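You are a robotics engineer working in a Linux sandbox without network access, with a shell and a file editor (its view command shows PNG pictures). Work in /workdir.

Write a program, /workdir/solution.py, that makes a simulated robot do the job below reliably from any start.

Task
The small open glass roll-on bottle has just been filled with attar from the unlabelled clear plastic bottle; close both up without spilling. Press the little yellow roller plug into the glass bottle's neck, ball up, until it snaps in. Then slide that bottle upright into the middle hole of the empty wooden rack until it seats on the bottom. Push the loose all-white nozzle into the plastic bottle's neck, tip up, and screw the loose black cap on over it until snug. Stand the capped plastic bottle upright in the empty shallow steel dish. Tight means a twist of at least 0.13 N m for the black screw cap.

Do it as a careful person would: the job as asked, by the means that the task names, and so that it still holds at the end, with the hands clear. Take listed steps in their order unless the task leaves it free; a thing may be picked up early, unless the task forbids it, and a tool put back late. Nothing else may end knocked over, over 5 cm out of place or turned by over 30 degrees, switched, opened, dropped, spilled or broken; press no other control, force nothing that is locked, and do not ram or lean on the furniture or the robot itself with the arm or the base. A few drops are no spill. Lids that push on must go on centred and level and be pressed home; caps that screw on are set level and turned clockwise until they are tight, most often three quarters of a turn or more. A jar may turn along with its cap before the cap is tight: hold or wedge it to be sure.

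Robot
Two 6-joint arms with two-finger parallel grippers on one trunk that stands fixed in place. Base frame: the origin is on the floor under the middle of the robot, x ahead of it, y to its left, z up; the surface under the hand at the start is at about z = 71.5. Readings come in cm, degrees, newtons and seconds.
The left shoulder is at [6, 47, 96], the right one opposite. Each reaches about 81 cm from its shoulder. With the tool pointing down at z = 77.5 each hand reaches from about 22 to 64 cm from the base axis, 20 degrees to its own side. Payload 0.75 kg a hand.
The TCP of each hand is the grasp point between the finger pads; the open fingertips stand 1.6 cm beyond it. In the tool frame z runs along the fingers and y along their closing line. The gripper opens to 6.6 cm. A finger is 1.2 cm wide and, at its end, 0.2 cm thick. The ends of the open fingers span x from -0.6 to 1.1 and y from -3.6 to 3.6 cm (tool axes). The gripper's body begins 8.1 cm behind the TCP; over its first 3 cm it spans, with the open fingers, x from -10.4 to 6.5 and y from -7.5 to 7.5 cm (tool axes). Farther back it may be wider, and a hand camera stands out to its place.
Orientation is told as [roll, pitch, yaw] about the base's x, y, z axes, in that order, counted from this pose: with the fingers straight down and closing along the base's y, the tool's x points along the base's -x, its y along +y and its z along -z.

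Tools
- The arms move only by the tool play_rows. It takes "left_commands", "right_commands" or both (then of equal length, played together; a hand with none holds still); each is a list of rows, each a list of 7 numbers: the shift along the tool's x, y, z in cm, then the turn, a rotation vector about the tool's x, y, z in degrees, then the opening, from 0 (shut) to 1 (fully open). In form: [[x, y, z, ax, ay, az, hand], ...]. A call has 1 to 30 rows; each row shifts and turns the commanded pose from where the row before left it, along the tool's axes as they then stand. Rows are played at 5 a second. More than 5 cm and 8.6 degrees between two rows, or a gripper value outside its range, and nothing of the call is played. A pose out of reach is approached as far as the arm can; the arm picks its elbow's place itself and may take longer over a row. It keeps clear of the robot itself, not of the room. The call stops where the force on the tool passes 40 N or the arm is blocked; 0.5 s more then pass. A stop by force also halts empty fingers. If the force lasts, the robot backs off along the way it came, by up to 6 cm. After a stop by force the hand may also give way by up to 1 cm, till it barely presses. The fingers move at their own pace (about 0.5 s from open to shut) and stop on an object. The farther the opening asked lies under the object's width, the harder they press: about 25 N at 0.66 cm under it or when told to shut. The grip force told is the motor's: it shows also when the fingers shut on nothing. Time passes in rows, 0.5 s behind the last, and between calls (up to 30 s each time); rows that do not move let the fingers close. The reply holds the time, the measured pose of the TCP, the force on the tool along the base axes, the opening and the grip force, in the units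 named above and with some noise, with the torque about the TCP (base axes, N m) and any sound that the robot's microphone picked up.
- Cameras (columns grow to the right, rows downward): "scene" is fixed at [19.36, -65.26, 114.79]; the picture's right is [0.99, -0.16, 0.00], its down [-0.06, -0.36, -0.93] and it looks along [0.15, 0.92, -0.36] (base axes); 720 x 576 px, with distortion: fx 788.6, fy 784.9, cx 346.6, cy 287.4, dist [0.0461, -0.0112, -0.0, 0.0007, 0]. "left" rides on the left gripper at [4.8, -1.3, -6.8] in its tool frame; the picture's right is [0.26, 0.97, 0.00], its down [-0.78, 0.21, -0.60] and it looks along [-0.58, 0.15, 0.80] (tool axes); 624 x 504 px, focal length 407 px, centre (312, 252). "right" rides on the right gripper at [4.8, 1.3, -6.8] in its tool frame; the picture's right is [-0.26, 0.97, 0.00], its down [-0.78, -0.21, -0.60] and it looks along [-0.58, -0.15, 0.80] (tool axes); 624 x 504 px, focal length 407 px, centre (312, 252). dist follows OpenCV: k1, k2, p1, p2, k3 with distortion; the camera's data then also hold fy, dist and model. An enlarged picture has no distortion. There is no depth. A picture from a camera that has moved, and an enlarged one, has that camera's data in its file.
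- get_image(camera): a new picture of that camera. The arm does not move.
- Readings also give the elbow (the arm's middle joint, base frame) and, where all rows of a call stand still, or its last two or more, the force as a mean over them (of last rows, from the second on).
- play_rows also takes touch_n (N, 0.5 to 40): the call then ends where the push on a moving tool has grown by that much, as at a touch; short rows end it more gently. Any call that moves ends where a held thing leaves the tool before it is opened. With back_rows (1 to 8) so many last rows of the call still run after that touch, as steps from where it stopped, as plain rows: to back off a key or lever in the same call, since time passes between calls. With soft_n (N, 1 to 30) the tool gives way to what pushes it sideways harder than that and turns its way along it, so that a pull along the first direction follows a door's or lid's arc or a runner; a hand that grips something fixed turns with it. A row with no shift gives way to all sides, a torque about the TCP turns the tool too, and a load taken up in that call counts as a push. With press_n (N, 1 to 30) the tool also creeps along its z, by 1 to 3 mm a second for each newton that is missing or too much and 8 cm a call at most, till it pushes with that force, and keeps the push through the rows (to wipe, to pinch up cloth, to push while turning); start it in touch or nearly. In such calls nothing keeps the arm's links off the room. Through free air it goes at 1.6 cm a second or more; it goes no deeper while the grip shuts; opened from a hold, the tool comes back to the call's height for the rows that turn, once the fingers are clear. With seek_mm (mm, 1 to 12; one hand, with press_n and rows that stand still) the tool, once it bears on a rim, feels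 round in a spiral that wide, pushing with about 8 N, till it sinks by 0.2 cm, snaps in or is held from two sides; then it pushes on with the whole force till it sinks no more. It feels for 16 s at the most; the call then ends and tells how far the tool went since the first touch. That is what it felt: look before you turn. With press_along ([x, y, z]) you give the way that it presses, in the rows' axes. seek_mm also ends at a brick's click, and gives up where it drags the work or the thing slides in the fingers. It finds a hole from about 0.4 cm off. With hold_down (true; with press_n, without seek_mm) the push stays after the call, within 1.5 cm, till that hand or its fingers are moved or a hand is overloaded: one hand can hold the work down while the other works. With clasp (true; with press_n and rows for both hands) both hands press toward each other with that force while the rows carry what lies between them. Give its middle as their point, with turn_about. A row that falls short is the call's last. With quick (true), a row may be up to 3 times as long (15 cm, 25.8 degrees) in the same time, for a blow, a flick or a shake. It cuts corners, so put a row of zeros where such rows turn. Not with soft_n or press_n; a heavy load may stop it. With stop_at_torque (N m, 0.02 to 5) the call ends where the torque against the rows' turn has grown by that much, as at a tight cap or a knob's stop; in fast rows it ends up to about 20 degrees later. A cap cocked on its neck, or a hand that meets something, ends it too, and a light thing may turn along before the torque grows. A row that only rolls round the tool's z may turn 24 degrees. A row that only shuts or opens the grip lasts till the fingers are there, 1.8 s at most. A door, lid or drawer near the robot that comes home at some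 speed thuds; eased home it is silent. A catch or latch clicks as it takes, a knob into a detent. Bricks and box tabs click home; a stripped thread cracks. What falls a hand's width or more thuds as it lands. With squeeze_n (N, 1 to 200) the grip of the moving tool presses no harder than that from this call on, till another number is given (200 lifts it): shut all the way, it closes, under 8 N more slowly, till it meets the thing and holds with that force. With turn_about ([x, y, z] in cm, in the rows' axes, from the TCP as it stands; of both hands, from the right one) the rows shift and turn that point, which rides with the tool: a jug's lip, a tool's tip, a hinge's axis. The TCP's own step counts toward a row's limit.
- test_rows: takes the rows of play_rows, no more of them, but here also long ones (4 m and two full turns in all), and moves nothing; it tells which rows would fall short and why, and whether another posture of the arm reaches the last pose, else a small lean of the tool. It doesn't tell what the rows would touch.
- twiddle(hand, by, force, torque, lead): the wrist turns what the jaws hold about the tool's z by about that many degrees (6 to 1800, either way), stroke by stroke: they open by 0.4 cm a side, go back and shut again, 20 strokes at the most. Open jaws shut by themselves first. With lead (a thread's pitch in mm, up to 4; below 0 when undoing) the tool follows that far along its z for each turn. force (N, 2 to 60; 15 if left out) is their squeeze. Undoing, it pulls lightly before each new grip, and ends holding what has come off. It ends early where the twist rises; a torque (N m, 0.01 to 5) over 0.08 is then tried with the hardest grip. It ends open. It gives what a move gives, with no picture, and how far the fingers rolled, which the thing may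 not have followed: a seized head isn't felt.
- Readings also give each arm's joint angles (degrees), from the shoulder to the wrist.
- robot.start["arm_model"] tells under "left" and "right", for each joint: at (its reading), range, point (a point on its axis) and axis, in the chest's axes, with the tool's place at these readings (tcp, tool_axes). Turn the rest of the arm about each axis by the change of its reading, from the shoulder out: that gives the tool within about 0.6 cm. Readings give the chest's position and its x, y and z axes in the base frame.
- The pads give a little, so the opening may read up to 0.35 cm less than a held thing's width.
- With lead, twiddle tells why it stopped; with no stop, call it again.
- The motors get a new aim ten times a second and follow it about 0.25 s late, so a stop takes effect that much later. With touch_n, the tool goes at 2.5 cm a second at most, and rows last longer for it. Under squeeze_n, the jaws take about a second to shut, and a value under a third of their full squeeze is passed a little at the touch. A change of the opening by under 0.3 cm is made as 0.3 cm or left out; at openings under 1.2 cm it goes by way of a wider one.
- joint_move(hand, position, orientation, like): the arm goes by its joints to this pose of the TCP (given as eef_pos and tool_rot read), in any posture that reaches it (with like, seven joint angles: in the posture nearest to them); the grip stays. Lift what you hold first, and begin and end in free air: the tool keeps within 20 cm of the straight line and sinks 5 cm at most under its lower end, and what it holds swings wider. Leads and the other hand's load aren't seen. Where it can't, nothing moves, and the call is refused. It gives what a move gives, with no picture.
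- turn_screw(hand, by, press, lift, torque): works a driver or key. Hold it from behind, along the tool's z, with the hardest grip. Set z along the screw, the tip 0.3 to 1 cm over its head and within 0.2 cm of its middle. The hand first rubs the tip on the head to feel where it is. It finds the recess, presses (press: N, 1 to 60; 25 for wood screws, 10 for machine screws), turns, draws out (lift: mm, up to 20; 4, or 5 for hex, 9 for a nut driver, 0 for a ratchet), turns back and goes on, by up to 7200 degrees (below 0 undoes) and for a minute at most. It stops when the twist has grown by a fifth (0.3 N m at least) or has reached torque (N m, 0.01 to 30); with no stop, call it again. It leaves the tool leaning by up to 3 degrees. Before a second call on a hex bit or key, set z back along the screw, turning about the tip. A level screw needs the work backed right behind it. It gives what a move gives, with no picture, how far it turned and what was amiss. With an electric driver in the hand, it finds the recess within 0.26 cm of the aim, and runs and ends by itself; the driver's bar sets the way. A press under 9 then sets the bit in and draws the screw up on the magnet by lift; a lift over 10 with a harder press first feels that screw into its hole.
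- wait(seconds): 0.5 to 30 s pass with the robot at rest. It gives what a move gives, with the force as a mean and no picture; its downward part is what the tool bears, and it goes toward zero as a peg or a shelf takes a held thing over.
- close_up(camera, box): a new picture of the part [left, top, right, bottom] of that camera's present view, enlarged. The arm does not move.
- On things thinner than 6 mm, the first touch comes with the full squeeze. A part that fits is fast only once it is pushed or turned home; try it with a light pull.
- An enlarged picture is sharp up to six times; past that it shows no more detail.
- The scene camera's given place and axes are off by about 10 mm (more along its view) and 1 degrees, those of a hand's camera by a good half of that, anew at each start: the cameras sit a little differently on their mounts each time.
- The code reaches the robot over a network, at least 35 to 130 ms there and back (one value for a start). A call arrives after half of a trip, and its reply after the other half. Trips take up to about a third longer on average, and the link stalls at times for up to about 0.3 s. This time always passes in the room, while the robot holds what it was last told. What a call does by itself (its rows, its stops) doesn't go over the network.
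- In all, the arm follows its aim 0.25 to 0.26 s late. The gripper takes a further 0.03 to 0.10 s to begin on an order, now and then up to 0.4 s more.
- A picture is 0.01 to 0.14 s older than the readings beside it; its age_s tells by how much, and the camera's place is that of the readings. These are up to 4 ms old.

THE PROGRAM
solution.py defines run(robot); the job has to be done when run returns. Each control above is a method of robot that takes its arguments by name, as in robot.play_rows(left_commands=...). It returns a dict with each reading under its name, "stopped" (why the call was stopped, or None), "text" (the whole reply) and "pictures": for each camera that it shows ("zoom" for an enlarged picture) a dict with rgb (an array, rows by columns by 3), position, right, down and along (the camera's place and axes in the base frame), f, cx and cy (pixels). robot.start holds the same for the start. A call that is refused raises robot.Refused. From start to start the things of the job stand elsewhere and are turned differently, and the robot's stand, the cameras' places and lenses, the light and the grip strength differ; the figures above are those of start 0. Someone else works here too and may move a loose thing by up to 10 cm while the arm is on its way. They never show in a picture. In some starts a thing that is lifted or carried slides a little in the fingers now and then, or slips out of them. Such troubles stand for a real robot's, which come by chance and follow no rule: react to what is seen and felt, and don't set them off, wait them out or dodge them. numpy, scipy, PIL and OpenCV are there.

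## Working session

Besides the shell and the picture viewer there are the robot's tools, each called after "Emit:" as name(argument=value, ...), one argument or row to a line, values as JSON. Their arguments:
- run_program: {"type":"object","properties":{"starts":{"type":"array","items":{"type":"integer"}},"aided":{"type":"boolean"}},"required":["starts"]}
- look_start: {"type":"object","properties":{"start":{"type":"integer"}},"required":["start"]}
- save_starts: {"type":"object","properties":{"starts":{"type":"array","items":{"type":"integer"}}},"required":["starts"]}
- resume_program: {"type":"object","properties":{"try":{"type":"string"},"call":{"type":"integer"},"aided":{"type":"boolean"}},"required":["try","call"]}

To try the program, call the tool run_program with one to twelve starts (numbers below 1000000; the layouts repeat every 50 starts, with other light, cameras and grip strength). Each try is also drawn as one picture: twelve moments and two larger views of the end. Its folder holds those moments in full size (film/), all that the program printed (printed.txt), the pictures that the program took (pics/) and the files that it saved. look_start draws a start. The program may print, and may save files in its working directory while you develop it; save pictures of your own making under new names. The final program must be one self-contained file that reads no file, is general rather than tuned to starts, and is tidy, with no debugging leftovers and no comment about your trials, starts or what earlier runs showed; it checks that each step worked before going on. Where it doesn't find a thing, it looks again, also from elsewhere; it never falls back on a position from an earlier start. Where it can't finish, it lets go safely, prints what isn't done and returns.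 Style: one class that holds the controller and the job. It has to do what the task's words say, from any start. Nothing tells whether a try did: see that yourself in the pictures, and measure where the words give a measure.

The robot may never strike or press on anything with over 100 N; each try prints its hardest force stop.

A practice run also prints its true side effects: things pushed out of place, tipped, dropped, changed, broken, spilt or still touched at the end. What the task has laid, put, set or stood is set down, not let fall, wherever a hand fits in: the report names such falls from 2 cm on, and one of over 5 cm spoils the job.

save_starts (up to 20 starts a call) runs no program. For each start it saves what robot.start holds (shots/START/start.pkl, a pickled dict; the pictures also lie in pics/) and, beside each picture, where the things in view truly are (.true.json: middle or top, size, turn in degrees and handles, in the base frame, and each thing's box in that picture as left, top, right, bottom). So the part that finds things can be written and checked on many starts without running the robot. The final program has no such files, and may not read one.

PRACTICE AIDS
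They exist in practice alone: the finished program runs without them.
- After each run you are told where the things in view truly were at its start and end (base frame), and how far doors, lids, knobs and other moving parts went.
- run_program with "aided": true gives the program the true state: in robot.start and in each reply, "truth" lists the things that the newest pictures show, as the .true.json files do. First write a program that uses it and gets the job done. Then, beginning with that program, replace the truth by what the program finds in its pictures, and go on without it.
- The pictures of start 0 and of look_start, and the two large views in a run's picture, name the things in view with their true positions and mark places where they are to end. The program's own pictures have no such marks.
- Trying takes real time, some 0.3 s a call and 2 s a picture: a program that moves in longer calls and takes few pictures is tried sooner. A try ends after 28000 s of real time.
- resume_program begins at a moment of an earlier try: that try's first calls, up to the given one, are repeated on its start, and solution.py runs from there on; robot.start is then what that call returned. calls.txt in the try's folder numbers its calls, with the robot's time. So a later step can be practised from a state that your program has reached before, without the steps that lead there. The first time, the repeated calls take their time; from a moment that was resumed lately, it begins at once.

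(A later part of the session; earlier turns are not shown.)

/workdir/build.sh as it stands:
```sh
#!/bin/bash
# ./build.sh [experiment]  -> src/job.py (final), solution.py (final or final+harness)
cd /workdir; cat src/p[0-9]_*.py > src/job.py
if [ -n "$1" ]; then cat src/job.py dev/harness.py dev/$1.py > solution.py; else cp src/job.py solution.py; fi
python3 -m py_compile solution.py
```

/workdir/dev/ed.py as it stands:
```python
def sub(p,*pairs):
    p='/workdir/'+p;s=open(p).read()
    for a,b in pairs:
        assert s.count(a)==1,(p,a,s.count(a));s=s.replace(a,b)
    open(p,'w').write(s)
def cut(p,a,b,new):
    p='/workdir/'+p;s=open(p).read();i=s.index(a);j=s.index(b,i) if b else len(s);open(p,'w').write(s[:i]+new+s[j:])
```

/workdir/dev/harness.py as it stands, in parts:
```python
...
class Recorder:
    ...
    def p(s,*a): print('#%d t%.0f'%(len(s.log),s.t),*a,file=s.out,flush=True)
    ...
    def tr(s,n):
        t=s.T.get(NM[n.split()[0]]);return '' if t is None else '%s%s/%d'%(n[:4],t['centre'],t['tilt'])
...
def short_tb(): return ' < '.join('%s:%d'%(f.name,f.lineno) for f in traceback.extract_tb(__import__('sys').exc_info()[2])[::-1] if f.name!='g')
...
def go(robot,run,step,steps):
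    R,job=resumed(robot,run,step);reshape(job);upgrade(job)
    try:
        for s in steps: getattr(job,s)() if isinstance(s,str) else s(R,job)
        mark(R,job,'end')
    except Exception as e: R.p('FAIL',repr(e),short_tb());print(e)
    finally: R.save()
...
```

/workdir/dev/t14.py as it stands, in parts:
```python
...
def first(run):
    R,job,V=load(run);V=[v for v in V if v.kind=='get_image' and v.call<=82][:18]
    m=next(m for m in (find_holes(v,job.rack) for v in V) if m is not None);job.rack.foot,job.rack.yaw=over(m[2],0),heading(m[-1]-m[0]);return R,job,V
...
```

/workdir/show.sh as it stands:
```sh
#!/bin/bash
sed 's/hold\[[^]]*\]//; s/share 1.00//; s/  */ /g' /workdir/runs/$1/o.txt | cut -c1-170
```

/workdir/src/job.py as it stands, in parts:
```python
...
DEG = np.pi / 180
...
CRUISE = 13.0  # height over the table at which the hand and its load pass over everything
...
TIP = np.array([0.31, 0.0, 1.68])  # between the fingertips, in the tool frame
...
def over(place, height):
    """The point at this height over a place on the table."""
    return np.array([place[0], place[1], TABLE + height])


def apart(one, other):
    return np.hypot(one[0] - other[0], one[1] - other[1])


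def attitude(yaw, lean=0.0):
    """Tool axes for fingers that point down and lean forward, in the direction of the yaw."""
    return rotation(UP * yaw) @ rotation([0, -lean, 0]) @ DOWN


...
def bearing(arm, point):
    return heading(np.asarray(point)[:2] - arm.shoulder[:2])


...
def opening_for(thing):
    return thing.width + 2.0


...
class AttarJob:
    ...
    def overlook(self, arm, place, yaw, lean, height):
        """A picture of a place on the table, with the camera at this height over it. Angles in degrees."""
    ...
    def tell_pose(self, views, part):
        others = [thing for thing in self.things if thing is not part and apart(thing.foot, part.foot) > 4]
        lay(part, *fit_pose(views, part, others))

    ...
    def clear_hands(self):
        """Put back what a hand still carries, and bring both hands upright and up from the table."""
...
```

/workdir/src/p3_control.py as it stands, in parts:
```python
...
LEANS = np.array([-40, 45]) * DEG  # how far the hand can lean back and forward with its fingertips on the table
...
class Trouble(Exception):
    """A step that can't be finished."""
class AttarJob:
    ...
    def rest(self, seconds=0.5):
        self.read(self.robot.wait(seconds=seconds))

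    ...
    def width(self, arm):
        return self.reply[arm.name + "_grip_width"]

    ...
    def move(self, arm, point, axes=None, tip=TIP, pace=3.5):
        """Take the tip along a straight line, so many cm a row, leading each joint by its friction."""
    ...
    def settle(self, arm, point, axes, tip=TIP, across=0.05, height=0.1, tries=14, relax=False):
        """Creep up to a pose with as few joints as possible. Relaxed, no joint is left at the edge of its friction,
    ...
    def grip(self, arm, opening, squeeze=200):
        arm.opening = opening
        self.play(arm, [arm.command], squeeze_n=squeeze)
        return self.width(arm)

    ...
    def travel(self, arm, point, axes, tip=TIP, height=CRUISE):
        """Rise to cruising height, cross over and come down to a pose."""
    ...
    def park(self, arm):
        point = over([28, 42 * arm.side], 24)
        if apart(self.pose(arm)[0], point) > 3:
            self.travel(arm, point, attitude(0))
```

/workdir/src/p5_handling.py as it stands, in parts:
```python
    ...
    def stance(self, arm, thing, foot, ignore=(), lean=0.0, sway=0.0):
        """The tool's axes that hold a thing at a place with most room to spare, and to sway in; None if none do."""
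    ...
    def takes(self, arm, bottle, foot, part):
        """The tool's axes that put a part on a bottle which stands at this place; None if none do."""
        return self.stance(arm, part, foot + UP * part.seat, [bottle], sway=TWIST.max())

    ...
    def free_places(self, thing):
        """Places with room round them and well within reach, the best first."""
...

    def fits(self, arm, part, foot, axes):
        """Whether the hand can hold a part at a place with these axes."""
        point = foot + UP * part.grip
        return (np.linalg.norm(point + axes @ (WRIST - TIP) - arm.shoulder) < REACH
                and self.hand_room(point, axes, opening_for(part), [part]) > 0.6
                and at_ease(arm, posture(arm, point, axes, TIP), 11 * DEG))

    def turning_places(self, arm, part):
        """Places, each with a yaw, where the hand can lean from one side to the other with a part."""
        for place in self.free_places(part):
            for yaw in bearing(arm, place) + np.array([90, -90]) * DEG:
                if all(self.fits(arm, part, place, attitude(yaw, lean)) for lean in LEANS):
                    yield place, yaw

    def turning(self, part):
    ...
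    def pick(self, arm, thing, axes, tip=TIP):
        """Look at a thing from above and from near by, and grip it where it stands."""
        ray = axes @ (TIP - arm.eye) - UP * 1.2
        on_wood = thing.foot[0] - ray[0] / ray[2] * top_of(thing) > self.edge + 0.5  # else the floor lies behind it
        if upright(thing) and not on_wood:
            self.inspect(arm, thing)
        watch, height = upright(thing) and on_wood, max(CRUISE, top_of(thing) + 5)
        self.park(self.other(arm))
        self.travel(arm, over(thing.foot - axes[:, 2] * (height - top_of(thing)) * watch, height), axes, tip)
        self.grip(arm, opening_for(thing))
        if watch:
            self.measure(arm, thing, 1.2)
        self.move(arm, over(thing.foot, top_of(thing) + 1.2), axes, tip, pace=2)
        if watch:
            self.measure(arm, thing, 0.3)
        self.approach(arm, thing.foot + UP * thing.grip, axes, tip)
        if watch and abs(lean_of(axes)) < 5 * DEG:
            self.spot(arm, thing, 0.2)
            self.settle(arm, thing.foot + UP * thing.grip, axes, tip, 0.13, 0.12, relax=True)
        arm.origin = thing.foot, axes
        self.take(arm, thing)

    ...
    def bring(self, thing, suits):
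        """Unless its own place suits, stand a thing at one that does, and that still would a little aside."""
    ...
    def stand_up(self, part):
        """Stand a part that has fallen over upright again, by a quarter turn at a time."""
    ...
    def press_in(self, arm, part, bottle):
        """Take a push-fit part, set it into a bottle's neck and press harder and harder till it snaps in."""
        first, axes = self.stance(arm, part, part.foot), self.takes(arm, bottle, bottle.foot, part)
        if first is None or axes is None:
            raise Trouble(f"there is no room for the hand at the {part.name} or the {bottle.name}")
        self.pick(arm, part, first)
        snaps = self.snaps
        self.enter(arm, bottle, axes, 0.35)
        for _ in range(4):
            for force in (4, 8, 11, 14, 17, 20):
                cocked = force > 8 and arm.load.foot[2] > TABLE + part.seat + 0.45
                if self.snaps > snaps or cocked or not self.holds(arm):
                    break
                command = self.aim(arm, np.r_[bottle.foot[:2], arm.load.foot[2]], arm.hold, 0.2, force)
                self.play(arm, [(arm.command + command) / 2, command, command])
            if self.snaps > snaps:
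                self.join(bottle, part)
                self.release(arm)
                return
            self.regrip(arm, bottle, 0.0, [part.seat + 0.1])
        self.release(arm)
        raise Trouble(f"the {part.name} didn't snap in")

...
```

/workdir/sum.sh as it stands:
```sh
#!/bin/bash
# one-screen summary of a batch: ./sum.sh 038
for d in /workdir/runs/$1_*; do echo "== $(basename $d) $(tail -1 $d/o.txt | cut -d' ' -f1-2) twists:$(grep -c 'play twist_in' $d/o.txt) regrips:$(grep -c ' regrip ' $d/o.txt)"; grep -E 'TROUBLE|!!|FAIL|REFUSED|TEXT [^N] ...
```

```bash
cd /workdir/dev && python3 - <<'EOF'
from ed import sub
sub('src/p5_handling.py',('''    def fits(self, arm, part, foot, axes):
        """Whether the hand can hold a part at a place with these axes."""''','''    def fits(self, arm, part, foot, axes, room=0.6):
        """Whether the hand can hold a part at a place with these axes."""'''),
('''opening_for(part), [part]) > 0.6
''','''opening_for(part), [part]) > room
'''),
('''        """Places, each with a yaw, where the hand can lean from one side to the other with a part."""
        for place in self.free_places(part):
            for yaw in bearing(arm, place) + np.array([90, -90]) * DEG:
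                if all(self.fits(arm, part, place, attitude(yaw, lean)) for lean in LEANS):
                    yield place, yaw
''','''        """Places, each with a yaw, where the hand can lean from side to side with a part; the roomy ones first."""
        for room, place in itertools.product((2.5, 0.8), self.free_places(part)):
            for yaw in bearing(arm, place) + np.array([90, -90]) * DEG:
                if all(self.fits(arm, part, place, attitude(yaw, lean), room) for lean in LEANS):
                    yield place, yaw
'''))
EOF
cat > x_c.py <<'EOF'
def drops(part,n,spot):
  def f(R,job):
    P=getattr(job,part);out=open('e.txt','a');off=P.foot[:2]-R.c(part)[:2];arm=job.right
    for k in range(n):
      job.park(job.left)
      A=job.stance(arm,P,P.foot)
      if A is None: print('nostance',P.foot,file=out);break
      job.travel(arm,over(P.foot,CRUISE),A);job.grip(arm,4.2);job.move(arm,over(P.foot,3),A);job.move(arm,over(P.foot,.6),A,pace=1);job.settle(arm,over(P.foot,.45),A,TIP,.15,.15,tries=4)
      job.grip(arm,0,10);job.rest();w=job.width(arm)
      B=attitude(bearing(arm,over(spot,0))+90*DEG,[40,-38,45,-35][k%4]*DEG)
      job.move(arm,over(P.foot,4),A,pace=1);job.move(arm,over(spot,4),B,pace=1.5);job.move(arm,over(spot,[1.8,2.2,3][k%3]+.6*(part=='cap')),B,pace=1);job.grip(arm,4.2);job.rest(2)
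      c=R.c(part);print(part,k,'w',w,R.tr(part),file=out,flush=True);job.grip(arm,6.6)
      V=[job.overlook(arm,c[:2]+off,bearing(arm,c)/DEG+yaw,0,23) for yaw in(-90,0,100)]
      c=R.c(part);P.foot=over(c[:2]+off+.4,0);job.tell_pose(V,P);n0=len(R.log)
      try: job.stand_up(P)
      except Trouble as e: print('  TROUBLE',e,short_tb(),file=out,flush=True);R.p('TROUBLE',e,short_tb());job.clear_hands();break
      print('  ->',R.tr(part),len(R.log)-n0,'calls',file=out,flush=True)
      job.bring(P,lambda f:job.stance(arm,P,f) is not None)
  return f
def run(robot): go(robot,RUN,'plug_glass',[drops('cap',4,(38,-16)),lambda R,j:j.bring(j.nozzle,lambda f:f[1]<-4 and f[0]<34 and apart(f,j.cap.foot)>8),drops('nozzle',4,(32,-8))])
RUN='039_start200'
EOF
cd ..; ./build.sh x_c
```

```text
(no output)
```

Emit:
resume_program(
  try="039_start200",
  call=78,
  aided=true,
)

```text
start 200: the program ran to its end; ended at 876 s after 505 calls; force stops 0; side effects: none; picture: runs/047_start200/film.png
truly, at the start (base frame, cm): roller plug middle [43.0, 11.0, 72.3], turned -90.0 degrees; roll-on bottle middle [44.4, 16.1, 74.8], turned 35.0 degrees; third rack hole top [53.0, 11.0, 72.3], turned -90.0 degrees; plain plastic bottle middle [30.7, 6.2, 76.1], turned 74.0 degrees; steel drip dish middle [49.5, -6.0, 72.4], turned -90.0 degrees; white nozzle middle [38.0, 15.0, 72.6], turned -90.0 degrees; felt pen middle [56.4, 26.1, 71.9], turned 8.0 degrees; bottle rack middle [53.0, 11.0, 73.0], turned -90.0 degrees; syringe plunger middle [63.4, 25.4, 72.4], slid to -0.0 (shut 0.0, open 5.8); syringe middle [63.5, 27.2, 72.4], turned -96.0 degrees; black screw cap middle [38.0, -11.0, 72.8], turned -90.0 degrees; gold cap middle [55.0, 50.2, 73.0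], turned -90.0 degrees; gold cap middle [57.5, 51.0, 73.0], turned -90.0 degrees; gold cap middle [56.0, 53.1, 73.0], turned -90.0 degrees; gold cap middle [60.0, 50.2, 73.0], turned -90.0 degrees; steel cap dish middle [57.5, 51.0, 72.3], turned -90.0 degrees
truly, at the end (base frame, cm): roller plug middle [43.0, 11.0, 72.3], turned -90.0 degrees; roll-on bottle middle [44.4, 16.1, 74.8], turned 35.0 degrees; third rack hole top [53.0, 11.0, 72.3], turned -90.0 degrees; plain plastic bottle middle [30.7, 6.2, 76.1], turned 74.0 degrees; steel drip dish middle [49.5, -6.0, 72.4], turned -90.0 degrees; white nozzle middle [32.1, -24.0, 72.6], turned -10.0 degrees; black screw cap middle [37.0, -16.5, 72.8], turned -138.0 degrees; tester card middle [36.0, -50.0, 71.5], turned -90.0 degrees; sponge middle [61.0, -39.5, 72.8]; tester card middle [58.0, -14.0, 71.5], turned -95.0 degrees; gold cap middle [55.0, 50.2, 73.0], turned -90.0 degrees; gold cap middle [56.0, 53.1, 73.0], turned -90.0 degrees; gold cap middle [57.5, 51.0, 73.0], turned -90.0 degrees; steel cap dish middle [57.5, 51.0, 72.3], turned -90.0 degrees; gold cap middle [59.0, 53.1, 73.0], turned -90.0 degrees; gold cap middle [60.0, 50.2, 73.0], turned -90.0 degrees
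truly, parts that move: syringe plunger slides from 0 (shut) to 58 (open) mm: -0 at the start, -0 to -0 on the way, -0 at the end; kitchen scale tare button slides from 0 (shut) to 2 (open) mm: -0 at the start, -0 to -0 on the way, -0 at the end
```

```bash
cd /workdir && cat runs/047_start200/e.txt; ./show.sh 047_start200 | grep -E 'pose|pick|set_down|TROUBLE|FAIL|TEXT|/take' | cut -c1-130
```

```text
cap 0 w 2.52 cap[38.2, -16.2, 72.8]/89
  -> cap[38.1, -16.1, 72.8]/0 38 calls
cap 1 w 2.47 cap[33.9, -11.1, 72.8]/89
  -> cap[33.0, -11.4, 72.8]/0 34 calls
cap 2 w 2.47 cap[43.8, -20.7, 72.8]/89
  -> cap[41.0, -21.4, 72.8]/0 35 calls
cap 3 w 2.47 cap[37.7, -16.1, 72.8]/89
  -> cap[37.0, -16.4, 72.8]/0 40 calls
nozzle 0 w 1.87 nozz[30.3, -7.3, 72.6]/0
  -> nozz[30.3, -7.3, 72.6]/0 0 calls
nozzle 1 w 1.87 nozz[34.7, -10.3, 72.5]/81
  -> nozz[31.8, -24.3, 72.6]/0 40 calls
nozzle 2 w 1.87 nozz[36.1, -7.1, 72.4]/133
  -> nozz[32.7, -26.5, 72.6]/0 34 calls
nozzle 3 w 1.87 nozz[37.7, -14.1, 72.6]/0
  -> nozz[32.1, -24.0, 72.6]/0 38 calls
#106 t148 pose cap [ 38.77 -16.28 71.5 ] tilt 90 head -60 cap[38.2, -16.2, 72.8]/89
#106 t148 pick right cap yaw-60/lean40
#119 t169 /take [ 38.85 -16.24 71.5 ] cap[38.3, -16.1, 72.8]/89 w2.51 F[5.5, 1.1, 0.4] Mz0.13
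#123 t176 set_down right [ 39. -16. 71.5] yaw-47/lean45
#144 t202 pose cap [ 38.67 -16.16 71.5 ] tilt 0 head 0 cap[38.1, -16.1, 72.8]/0
#170 t246 pose cap [ 34.4 -11.18 71.5 ] tilt 90 head -80 cap[33.9, -11.1, 72.8]/89
#170 t246 pick right cap yaw-80/lean40
#181 t267 /take [ 34.42 -11.18 71.5 ] cap[33.8, -11.1, 72.8]/89 w2.54 F[-1.8, -0.5, 0.3] Mz-0.03
#185 t274 set_down right [ 34. -11. 71.5] yaw-38/lean45
#204 t298 pose cap [ 33.56 -11.55 71.5 ] tilt 0 head 0 cap[33.0, -11.4, 72.8]/0
#230 t343 pose cap [ 44.37 -20.78 71.5 ] tilt 90 head 140 cap[43.8, -20.7, 72.8]/89
#230 t343 pick right cap yaw140/lean40
#240 t357 /take [ 44.41 -20.74 71.5 ] cap[43.8, -20.8, 72.8]/90 w2.51 F[-1.5, -1.9, 0.6] Mz0.02
#244 t364 set_down right [ 42. -21. 71.5] yaw126/lean45
#265 t390 pose cap [ 41.64 -21.48 71.5 ] tilt 0 head 0 cap[41.0, -21.4, 72.8]/0
#292 t436 pose cap [ 38.27 -16.18 71.5 ] tilt 90 head 130 cap[37.7, -16.1, 72.8]/89
#292 t436 pick right cap yaw130/lean40
#307 t454 /take [ 38.23 -16.22 71.5 ] cap[37.6, -16.3, 72.8]/89 w2.51 F[1.7, 4.6, -0.6] Mz0.03
#311 t460 set_down right [ 38. -16. 71.5] yaw134/lean45
#332 t486 pose cap [ 37.59 -16.46 71.5 ] tilt 0 head 0 cap[37.0, -16.4, 72.8]/0
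#332 t486 pick left nozzle yaw-45/lean10
#352 t509 /take [38.6 14.96 71.5 ] nozz[38.1, 14.9, 72.6]/0 w0.50 F[-1.5, 1.8, 12.0] Mz0.03
#357 t518 set_down left [33. -5. 71.5] yaw-48/lean10
#392 t575 pose nozzle [30.87 -7.4 71.5 ] tilt 0 head 0 nozz[30.3, -7.3, 72.6]/0
#402 t594 TEXT None right hand out of reach, approached as far as the arm can: row 14 (row 14: the arm would meet the robot's body
#403 t595 TEXT None right hand out of reach, approached as far as the arm can: row 1 (row 1: the arm would meet the robot's body; 
#419 t621 pose nozzle [ 35.34 -10.4 71.5 ] tilt 80 head -40 nozz[34.7, -10.3, 72.5]/81
#419 t621 pick right nozzle yaw-40/lean28
#431 t642 /take [ 35.33 -10.42 71.5 ] nozz[34.7, -10.3, 72.5]/81 w1.81 F[-2.3, -0.7, 0.8] Mz-0.05
#438 t655 set_down right [ 33. -24. 71.5] yaw130/lean45
#459 t680 pose nozzle [ 32.5 -24.42 71.5 ] tilt 0 head 0 nozz[31.8, -24.3, 72.6]/0
#485 t725 pose nozzle [36.67 -7.2 71.5 ] tilt 130 head -160 nozz[36.1, -7.1, 72.4]/133
#485 t725 pick right nozzle yaw-160/lean40
#495 t741 /take [36.67 -7.18 71.5 ] nozz[36.3, -7.2, 72.4]/131 w1.81 F[0.7, 0.6, -0.4] Mz-0.06
#500 t754 set_down right [ 33. -25. 71.5] yaw129/lean45
#519 t777 pose nozzle [ 33.42 -26.63 71.5 ] tilt 0 head 0 nozz[32.7, -26.5, 72.6]/0
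#528 t795 TEXT None right hand out of reach, approached as far as the arm can: row 17 (row 17: the arm would meet the robot's body
#529 t796 TEXT None right hand out of reach, approached as far as the arm can: row 1 (row 1: the arm would meet the robot's body; 
#545 t822 pose nozzle [ 38.34 -14.27 71.5 ] tilt 130 head 70 nozz[37.7, -14.1, 72.6]/0
#545 t822 pick right nozzle yaw-110/lean5
#557 t844 /take [ 38.31 -14.26 71.5 ] nozz[37.8, -14.2, 72.6]/0 w1.80 F[0.9, 1.2, 0.3] Mz0.02
#562 t852 set_down right [ 33. -24. 71.5] yaw-50/lean5
#583 t876 pose nozzle [ 32.83 -24.08 71.5 ] tilt 0 head 0 nozz[32.1, -24.0, 72.6]/0
```

```bash
cd /workdir/dev && python3 - <<'EOF'
from ed import sub
sub('src/p5_handling.py',('''        """Look at a thing from above and from near by, and grip it where it stands."""
''','''        """Look at a thing from above and from near by, and grip it where it stands."""
        if axes is None:
            raise Trouble(f"there is no room for the hand at the {thing.name}")
'''),('''        first, axes = self.stance(arm, part, part.foot), self.takes(arm, bottle, bottle.foot, part)
        if first is None or axes is None:
            raise Trouble(f"there is no room for the hand at the {part.name} or the {bottle.name}")
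        self.pick(arm, part, first)
''','''        axes = self.takes(arm, bottle, bottle.foot, part)
        if axes is None:
            raise Trouble(f"there is no room for the hand over the {bottle.name}")
        self.pick(arm, part, self.stance(arm, part, part.foot))
'''))
EOF
cd ..; ./build.sh x_a
```

```text
(no output)
```

Emit:
run_program(
  starts=[253,254,259,265,276,291,295,297],
  aided=true,
)

```text
start 253: the program ran to its end; ended at 506 s after 423 calls; force stops 0; side effects: none; picture: runs/048_start253/film.png
truly, at the start (base frame, cm): roller plug middle [38.0, 6.0, 72.3], turned -90.0 degrees; roll-on bottle middle [29.1, -11.7, 74.8], turned -118.0 degrees; third rack hole top [48.0, 6.0, 72.3], turned -90.0 degrees; plain plastic bottle middle [30.0, 0.8, 76.1], turned -68.0 degrees; steel drip dish middle [44.5, -11.0, 72.4], turned -90.0 degrees; black screw cap middle [33.0, -16.0, 72.8], turned -90.0 degrees; white nozzle middle [33.0, 10.0, 72.6], turned -90.0 degrees; small glass beaker middle [54.0, -33.0, 74.4], turned -90.0 degrees; bottle rack middle [48.0, 6.0, 73.0], turned -90.0 degrees; tester card middle [53.0, -19.0, 71.5], turned -95.0 degrees; felt pen middle [51.4, 21.1, 71.9], turned 8.0 degrees; small steel funnel middle [64.0, -28.5, 73.5], turned -90.0 degrees; sponge middle [56.0, -44.5, 72.8]
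truly, at the end (base frame, cm): roller plug middle [47.8, 6.1, 78.9], turned 107.0 degrees; roll-on bottle middle [47.8, 6.1, 75.6], turned 38.0 degrees; third rack hole top [47.9, 6.1, 72.3], turned -90.0 degrees; plain plastic bottle middle [44.3, -11.2, 76.5], turned 110.0 degrees; steel drip dish middle [44.5, -11.0, 72.4], turned -90.0 degrees; tester card middle [31.0, -55.0, 71.5], turned -90.0 degrees; gold cap middle [51.0, 48.1, 73.0], turned -90.0 degrees; small glass beaker middle [54.0, -33.0, 74.4], turned -90.0 degrees; steel cap dish middle [52.5, 46.0, 72.3], turned -90.0 degrees; sponge middle [56.0, -44.5, 72.8]; black screw cap middle [44.3, -11.2, 81.2], turned 172.0 degrees; felt pen middle [51.4, 21.1, 71.9], turned 8.0 degrees; tester card middle [53.0, -19.0, 71.5], turned -95.0 degrees; kitchen scale middle [58.5, -60.5, 72.4], turned -90.0 degrees; syringe middle [58.6, 22.2, 72.4], turned -96.0 degrees; syringe plunger middle [58.4, 20.3, 72.4], slid to -0.0 (shut 0.0, open 5.8)
truly, parts that move: syringe plunger slides from 0 (shut) to 58 (open) mm: -0 at the start, -0 to -0 on the way, -0 at the end; kitchen scale tare button slides from 0 (shut) to 2 (open) mm: -0 at the start, -0 to -0 on the way, -0 at the end

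start 254: the program ran to its end; ended at 789 s after 628 calls; force stops 2, the hardest at 377 N; side effects: none; picture: runs/048_start254/film.png
truly, at the start (base frame, cm): roller plug middle [38.0, 6.0, 72.3], turned -90.0 degrees; roll-on bottle middle [29.4, -10.9, 74.8], turned 150.0 degrees; third rack hole top [48.0, 6.0, 72.3], turned -90.0 degrees; plain plastic bottle middle [35.5, -10.7, 76.1], turned 174.0 degrees; steel drip dish middle [44.5, -11.0, 72.4], turned -90.0 degrees; black screw cap middle [33.0, -16.0, 72.8], turned -90.0 degrees; white nozzle middle [33.0, 10.0, 72.6], turned -90.0 degrees; bottle rack middle [48.0, 6.0, 73.0], turned -90.0 degrees; small glass beaker middle [54.0, -33.0, 74.4], turned -90.0 degrees; tester card middle [53.0, -19.0, 71.5], turned -95.0 degrees; felt pen middle [51.4, 21.1, 71.9], turned 8.0 degrees; syringe plunger middle [58.4, 20.3, 72.4], slid to -0.0 (shut 0.0, open 5.8); syringe middle [58.6, 22.2, 72.4], turned -96.0 degrees; small steel funnel middle [64.0, -28.5, 73.5], turned -90.0 degrees; tester card middle [31.0, -55.0, 71.5], turned -90.0 degrees
truly, at the end (base frame, cm): roller plug middle [48.0, 6.0, 78.9], turned -87.0 degrees; roll-on bottle middle [48.0, 6.0, 75.6], turned -134.0 degrees; third rack hole top [48.0, 6.0, 72.3], turned -90.0 degrees; plain plastic bottle middle [44.6, -11.0, 76.5], turned 30.0 degrees; steel drip dish middle [44.5, -11.0, 72.4], turned -90.0 degrees; tester card middle [31.0, -55.0, 71.5], turned -90.0 degrees; small glass beaker middle [54.0, -33.0, 74.4], turned -90.0 degrees; sponge middle [56.0, -44.5, 72.8]; black screw cap middle [44.6, -11.0, 81.2], turned -179.0 degrees; white nozzle middle [44.6, -11.0, 81.1], turned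 175.0 degrees; tester card middle [53.0, -19.0, 71.5], turned -95.0 degrees; kitchen scale middle [58.5, -60.5, 72.4], turned -90.0 degrees
truly, parts that move: syringe plunger slides from 0 (shut) to 58 (open) mm: -0 at the start, -0 to -0 on the way, -0 at the end
Trouble: the nozzle isn't where it was.

start 259: the program ran to its end; ended at 636 s after 484 calls; force stops 0; side effects: none; picture: runs/048_start259/film.png
truly, at the start (base frame, cm): roller plug middle [43.0, 6.0, 72.3], turned -90.0 degrees; roll-on bottle middle [30.9, -7.5, 74.8], turned 120.0 degrees; third rack hole top [53.0, 6.0, 72.3], turned -90.0 degrees; plain plastic bottle middle [35.1, -1.5, 76.1], turned -76.0 degrees; steel drip dish middle [48.9, -13.4, 72.4], turned 171.0 degrees; white nozzle middle [38.0, 10.0, 72.6], turned -90.0 degrees; black screw cap middle [38.0, -16.0, 72.8], turned -90.0 degrees; bottle rack middle [53.0, 6.0, 73.0], turned -90.0 degrees
truly, at the end (base frame, cm): roller plug middle [53.1, 6.1, 78.9], turned -177.0 degrees; roll-on bottle middle [53.1, 6.1, 75.6], turned 105.0 degrees; third rack hole top [52.9, 6.1, 72.3], turned -90.0 degrees; plain plastic bottle middle [48.8, -13.5, 76.5], turned 136.0 degrees; steel drip dish middle [48.9, -13.4, 72.4], turned 171.0 degrees; tester card middle [36.0, -55.0, 71.5], turned -90.0 degrees; black screw cap middle [48.8, -13.5, 81.2], turned -178.0 degrees; small glass beaker middle [59.0, -33.0, 74.4], turned -90.0 degrees; sponge middle [61.0, -44.5, 72.8]; kitchen scale tare button middle [54.9, -66.0, 73.4], slid to -0.0 (shut 0.0, open 0.2); felt pen middle [56.4, 21.1, 71.9], turned 8.0 degrees
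truly, parts that move: syringe plunger slides from 0 (shut) to 58 (open) mm: -0 at the start, -0 to -0 on the way, -0 at the end; kitchen scale tare button slides from 0 (shut) to 2 (open) mm: -0 at the start, -0 to -0 on the way, -0 at the end

start 265: the program ran to its end; ended at 543 s after 458 calls; force stops 0; side effects: none; picture: runs/048_start265/film.png
truly, at the start (base frame, cm): roller plug middle [38.0, 6.0, 72.3], turned -90.0 degrees; roll-on bottle middle [24.8, 11.9, 74.8], turned -84.0 degrees; third rack hole top [48.0, 6.0, 72.3], turned -90.0 degrees; plain plastic bottle middle [26.4, -4.5, 76.1], turned -24.0 degrees; steel drip dish middle [44.5, -11.0, 72.4], turned -90.0 degrees; white nozzle middle [33.0, 10.0, 72.6], turned -90.0 degrees; bottle rack middle [48.0, 6.0, 73.0], turned -90.0 degrees; felt pen middle [51.4, 21.1, 71.9], turned 8.0 degrees; black screw cap middle [33.0, -16.0, 72.8], turned -90.0 degrees; syringe plunger middle [58.4, 20.3, 72.4], slid to -0.0 (shut 0.0, open 5.8); syringe middle [58.6, 22.2, 72.4], turned -96.0 degrees; tester card middle [53.0, -19.0, 71.5], turned -95.0 degrees; gold cap middle [50.0, 45.2, 73.0], turned -90.0 degrees; small glass beaker middle [54.0, -33.0, 74.4], turned -90.0 degrees; gold cap middle [52.5, 46.0, 73.0], turned -90.0 degrees; gold cap middle [55.0, 45.2, 73.0], turned -90.0 degrees
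truly, at the end (base frame, cm): roller plug middle [47.8, 6.1, 78.9], turned 4.0 degrees; roll-on bottle middle [47.8, 6.1, 75.6], turned 14.0 degrees; third rack hole top [47.9, 6.1, 72.3], turned -90.0 degrees; plain plastic bottle middle [44.7, -11.0, 76.5], turned -140.0 degrees; steel drip dish middle [44.5, -11.0, 72.4], turned -90.0 degrees; tester card middle [31.0, -55.0, 71.5], turned -90.0 degrees; gold cap middle [50.0, 45.2, 73.0], turned -90.0 degrees; gold cap middle [51.0, 48.1, 73.0], turned -90.0 degrees; gold cap middle [52.5, 46.0, 73.0], turned -90.0 degrees; steel cap dish middle [52.5, 46.0, 72.3], turned -90.0 degrees; small glass beaker middle [54.0, -33.0, 74.4], turned -90.0 degrees; gold cap middle [54.0, 48.1, 73.0], turned -90.0 degrees; gold cap middle [55.0, 45.2, 73.0], turned -90.0 degrees; sponge middle [56.0, -44.5, 72.8]; black screw cap middle [44.7, -11.0, 81.2], turned 178.0 degrees; felt pen middle [51.4, 21.1, 71.9], turned 8.0 degrees
truly, parts that move: syringe plunger slides from 0 (shut) to 58 (open) mm: -0 at the start, -0 to -0 on the way, -0 at the end; kitchen scale tare button slides from 0 (shut) to 2 (open) mm: -0 at the start, -0 to -0 on the way, -0 at the end

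start 276: the program ran to its end; ended at 538 s after 433 calls; force stops 0; side effects: none; picture: runs/048_start276/film.png
truly, at the start (base frame, cm): roller plug middle [38.0, 6.0, 72.3], turned -90.0 degrees; roll-on bottle middle [24.6, 10.4, 74.8], turned 154.0 degrees; third rack hole top [48.0, 6.0, 72.3], turned -90.0 degrees; plain plastic bottle middle [35.6, 0.7, 76.1], turned -14.0 degrees; steel drip dish middle [44.5, -11.0, 72.4], turned -90.0 degrees; white nozzle middle [33.0, 10.0, 72.6], turned -90.0 degrees; black screw cap middle [33.0, -16.0, 72.8], turned -90.0 degrees; bottle rack middle [48.0, 6.0, 73.0], turned -90.0 degrees; felt pen middle [51.4, 21.1, 71.9], turned 8.0 degrees; syringe plunger middle [58.4, 20.3, 72.4], slid to -0.0 (shut 0.0, open 5.8); syringe middle [58.6, 22.2, 72.4], turned -96.0 degrees
truly, at the end (base frame, cm): roller plug middle [47.8, 6.3, 78.9], turned 50.0 degrees; roll-on bottle middle [47.8, 6.3, 75.6], turned -113.0 degrees; third rack hole top [47.9, 6.2, 72.3], turned -90.0 degrees; plain plastic bottle middle [44.5, -11.1, 76.5], turned -65.0 degrees; steel drip dish middle [44.5, -11.0, 72.4], turned -90.0 degrees; tester card middle [31.0, -55.0, 71.5], turned -90.0 degrees; gold cap middle [50.0, 45.2, 73.0], turned -90.0 degrees; gold cap middle [51.0, 48.1, 73.0], turned -90.0 degrees; steel cap dish middle [52.5, 46.0, 72.3], turned -90.0 degrees; small glass beaker middle [54.0, -33.0, 74.4], turned -90.0 degrees; sponge middle [56.0, -44.5, 72.8]; black screw cap middle [44.5, -11.1, 81.2], turned 178.0 degrees; felt pen middle [51.4, 21.1, 71.9], turned 8.0 degrees; tester card middle [53.0, -19.0, 71.5], turned -95.0 degrees; kitchen scale middle [58.5, -60.5, 72.4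], turned -90.0 degrees; syringe middle [58.6, 22.2, 72.4], turned -96.0 degrees
truly, parts that move: syringe plunger slides from 0 (shut) to 58 (open) mm: -0 at the start, -0 to -0 on the way, -0 at the end; kitchen scale tare button slides from 0 (shut) to 2 (open) mm: -0 at the start, -0 to -0 on the way, -0 at the end

start 291: the program ran to its end; ended at 488 s after 405 calls; force stops 0; side effects: none; picture: runs/048_start291/film.png
truly, at the start (base frame, cm): roller plug middle [38.0, 6.0, 72.3], turned -90.0 degrees; roll-on bottle middle [38.4, -1.2, 74.8], turned -158.0 degrees; third rack hole top [48.0, 6.0, 72.3], turned -90.0 degrees; plain plastic bottle middle [29.3, -9.4, 76.1], turned -73.0 degrees; steel drip dish middle [44.5, -11.0, 72.4], turned -90.0 degrees; black screw cap middle [33.0, -16.0, 72.8], turned -90.0 degrees; tester card middle [53.0, -19.0, 71.5], turned -95.0 degrees; small glass beaker middle [54.0, -33.0, 74.4], turned -90.0 degrees; white nozzle middle [33.0, 10.0, 72.6], turned -90.0 degrees; bottle rack middle [48.0, 6.0, 73.0], turned -90.0 degrees; small steel funnel middle [64.0, -28.5, 73.5], turned -90.0 degrees; atomiser button middle [74.0, -34.0, 81.3], slid to -0.0 (shut 0.0, open 0.6); felt pen middle [51.4, 21.1, 71.9], turned 8.0 degrees
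truly, at the end (base frame, cm): roller plug middle [48.0, 5.9, 78.9], turned -26.0 degrees; roll-on bottle middle [48.0, 5.9, 75.6], turned -149.0 degrees; third rack hole top [47.9, 6.0, 72.3], turned -90.0 degrees; plain plastic bottle middle [44.5, -11.1, 76.5], turned 142.0 degrees; steel drip dish middle [44.5, -11.0, 72.4], turned -90.0 degrees; tester card middle [31.0, -55.0, 71.5], turned -90.0 degrees; small glass beaker middle [54.0, -33.0, 74.4], turned -90.0 degrees; sponge middle [56.0, -44.5, 72.8]; black screw cap middle [44.5, -11.1, 81.2], turned -178.0 degrees; felt pen middle [51.4, 21.1, 71.9], turned 8.0 degrees; tester card middle [53.0, -19.0, 71.5], turned -95.0 degrees; kitchen scale middle [58.5, -60.5, 72.4], turned -90.0 degrees; syringe middle [58.5, 22.2, 72.4], turned -96.0 degrees; syringe plunger middle [58.4, 20.4, 72.4], slid to -0.0 (shut 0.0, open 5.8)
truly, parts that move: atomiser button slides from 0 (shut) to 6 (open) mm: -0 at the start, -0 to -0 on the way, -0 at the end; syringe plunger slides from 0 (shut) to 58 (open) mm: -0 at the start, -0 to -0 on the way, -0 at the end; kitchen scale tare button slides from 0 (shut) to 2 (open) mm: -0 at the start, -0 to -0 on the way, -0 at the end

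start 295: the program ran to its end; ended at 665 s after 540 calls; force stops 0; side effects: none; picture: runs/048_start295/film.png
truly, at the start (base frame, cm): roller plug middle [38.0, 6.0, 72.3], turned -90.0 degrees; roll-on bottle middle [38.5, -8.6, 74.8], turned -43.0 degrees; third rack hole top [48.0, 6.0, 72.3], turned -90.0 degrees; plain plastic bottle middle [24.3, -10.1, 76.1], turned -97.0 degrees; steel drip dish middle [43.5, -22.3, 72.4], turned -76.0 degrees; white nozzle middle [33.0, 10.0, 72.6], turned -90.0 degrees; bottle rack middle [48.0, 6.0, 73.0], turned -90.0 degrees; black screw cap middle [33.0, -16.0, 72.8], turned -90.0 degrees; felt pen middle [51.4, 21.1, 71.9], turned 8.0 degrees; small glass beaker middle [54.0, -33.0, 74.4], turned -90.0 degrees; tester card middle [53.0, -19.0, 71.5], turned -95.0 degrees; syringe plunger middle [58.4, 20.3, 72.4], slid to -0.0 (shut 0.0, open 5.8); syringe middle [58.6, 22.2, 72.4], turned -96.0 degrees; small steel funnel middle [64.0, -28.5, 73.5], turned -90.0 degrees; sponge middle [56.0, -44.5, 72.8]
truly, at the end (base frame, cm): roller plug middle [47.8, 5.9, 78.9], turned -71.0 degrees; roll-on bottle middle [47.8, 5.9, 75.6], turned -6.0 degrees; third rack hole top [47.9, 6.0, 72.3], turned -90.0 degrees; plain plastic bottle middle [43.4, -22.5, 76.5], turned 77.0 degrees; steel drip dish middle [43.5, -22.3, 72.4], turned -76.0 degrees; tester card middle [31.0, -55.0, 71.5], turned -90.0 degrees; black screw cap middle [43.4, -22.5, 81.2], turned 168.0 degrees; white nozzle middle [43.4, -22.5, 81.1], turned 92.0 degrees; small glass beaker middle [54.0, -33.0, 74.4], turned -90.0 degrees; sponge middle [56.0, -44.5, 72.8]; tester card middle [53.0, -19.0, 71.5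], turned -95.0 degrees; kitchen scale middle [58.5, -60.5, 72.4], turned -90.0 degrees
truly, parts that move: syringe plunger slides from 0 (shut) to 58 (open) mm: -0 at the start, -0 to -0 on the way, -0 at the end; kitchen scale tare button slides from 0 (shut) to 2 (open) mm: -0 at the start, -0 to -0 on the way, -0 at the end
Trouble: the plastic bottle slipped from the fingers.

start 297: the program ran to its end; ended at 705 s after 463 calls; force stops 0; side effects: none; picture: runs/048_start297/film.png
truly, at the start (base frame, cm): roller plug middle [38.0, 11.0, 72.3], turned -90.0 degrees; roll-on bottle middle [24.5, 5.1, 74.8], turned 13.0 degrees; third rack hole top [48.0, 11.0, 72.3], turned -90.0 degrees; plain plastic bottle middle [31.2, 2.5, 76.1], turned 59.0 degrees; steel drip dish middle [44.3, -5.2, 72.4], turned 175.0 degrees; black screw cap middle [33.0, -11.0, 72.8], turned -90.0 degrees; white nozzle middle [33.0, 15.0, 72.6], turned -90.0 degrees; tester card middle [53.0, -14.0, 71.5], turned -95.0 degrees; bottle rack middle [48.0, 11.0, 73.0], turned -90.0 degrees; small glass beaker middle [54.0, -28.0, 74.4], turned -90.0 degrees; felt pen middle [51.4, 26.1, 71.9], turned 8.0 degrees; small steel funnel middle [64.0, -23.5, 73.5], turned -90.0 degrees; syringe plunger middle [58.4, 25.3, 72.4], slid to -0.0 (shut 0.0, open 5.8); syringe middle [58.6, 27.2, 72.4], turned -96.0 degrees; sponge middle [56.0, -39.5, 72.8]
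truly, at the end (base frame, cm): roll-on bottle middle [28.4, 9.1, 74.8], turned -5.0 degrees; third rack hole top [48.0, 11.0, 72.3], turned -90.0 degrees; plain plastic bottle middle [31.2, 2.5, 76.1], turned 59.0 degrees; steel drip dish middle [44.3, -5.2, 72.4], turned 175.0 degrees; tester card middle [31.0, -50.0, 71.5], turned -90.0 degrees; gold cap middle [50.0, 50.2, 73.0], turned -90.0 degrees; gold cap middle [51.0, 53.1, 73.0], turned -90.0 degrees; gold cap middle [52.5, 51.0, 73.0], turned -90.0 degrees; steel cap dish middle [52.5, 51.0, 72.3], turned -90.0 degrees; white nozzle middle [33.0, 15.0, 72.6], turned -90.0 degrees; gold cap middle [55.0, 50.2, 73.0], turned -90.0 degrees; gold cap middle [54.0, 53.1, 73.0], turned -90.0 degrees; sponge middle [56.0, -39.5, 72.8]; small glass beaker middle [54.0, -28.0, 74.4], turned -90.0 degrees; kitchen scale tare button middle [49.9, -61.0, 73.4], slid to -0.0 (shut 0.0, open 0.2); felt pen middle [51.4, 26.1, 71.9], turned 8.0 degrees
truly, parts that move: syringe plunger slides from 0 (shut) to 58 (open) mm: -0 at the start, -0 to -0 on the way, -0 at the end; kitchen scale tare button slides from 0 (shut) to 2 (open) mm: -0 at the start, -0 to -0 on the way, -0 at the end
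Trouble: the plug isn't where it was.
Trouble: the plug can't be stood up.
Trouble: the plug can't be stood up.
Trouble: the plug can't be stood up.
Trouble: the plug can't be stood up.
Not done: pressing the roller plug in, racking the glass bottle, pressing the nozzle in, screwing the cap on, tightening the cap, standing the bottle in the dish.
```

```bash
cd /workdir && ./sum.sh 048 10
```

```text
== 048_start253 #423 t506 twists:17 regrips:1
== 048_start254 #628 t789 twists:23 regrips:2
#272 t331 TEXT stopped in row 1 (left hand): the force on the tool passed its limit at 377 N (the readings are from after the stop); the commanded pos
#272 t331 !!MOVED nozzle [33. 10. 72.6] nozz[31.3, 12.2, 73.1]/11 [ 28.35 -42.05 96.68] [31.12 12.43 73.7 ]
#289 t356 !!SLID nozzle -0.24 [32.09 -0.45 71.2 ] nozz[30.7, 2.2, 72.8]/23 w0.47 F[-2.2, -0.1, 37.6] Mz0.02
#290 t357 TEXT stopped in row 2 (left hand): the force on the tool passed its limit at 52 N (the readings are from after the stop); the commanded pose
#295 t361 TROUBLE fit_nozzle the nozzle isn't where it was measure:905 < regrip:1252 < press_in:1235 < fit_nozzle:1315
== 048_start259 #484 t636 twists:28 regrips:2
#138 t186 !!SLID plug -0.22 [28.99 -4.23 81.96] plug[28.7, -4.1, 82.6]/0 w0.82 F[-11.3, 29.5, -0.7] Mz0.03
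== 048_start265 #458 t543 twists:16 regrips:1
== 048_start276 #433 t538 twists:16 regrips:1
== 048_start291 #405 t488 twists:17 regrips:1
== 048_start295 #540 t665 twists:18 regrips:1
#223 t273 TEXT stopped in row 10 (right hand): the held thing left the tool; the commanded pose is now the measured one 
#223 t273 TROUBLE fit_nozzle the plastic bottle slipped from the fingers check_hold:1089 < move:715 < travel:781 < haul:1108 < bring:1139 < fit_nozzle
== 048_start297 #463 t705 twists:11 regrips:1
#148 t198 TROUBLE plug_glass the plug isn't where it was measure:905 < regrip:1252 < enter:1196 < press_in:1223 < plug_glass:1295
#227 t300 TROUBLE plug_glass the plug can't be stood up stand_up:1167 < ready:1285 < plug_glass:1293
#228 t328 !!MOVED plug [43.3 11.8 69.9] plug[44.3, 13.0, 69.9]/180 [ 28.22 -41.97 96.52] [28.18 41.88 96.01]
#305 t426 TROUBLE plug_glass the plug can't be stood up stand_up:1167 < ready:1285 < plug_glass:1293
#383 t551 TROUBLE plug_glass the plug can't be stood up stand_up:1167 < ready:1285 < plug_glass:1293
#461 t677 TROUBLE plug_glass the plug can't be stood up stand_up:1167 < ready:1285 < plug_glass:1293
#462 t704 !!MOVED plug [57.3 26.9 69.9] plug[58.5, 28.0, 69.9]/180 [ 28.07 -41.85 96.47] [28.14 41.98 95.99]
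```

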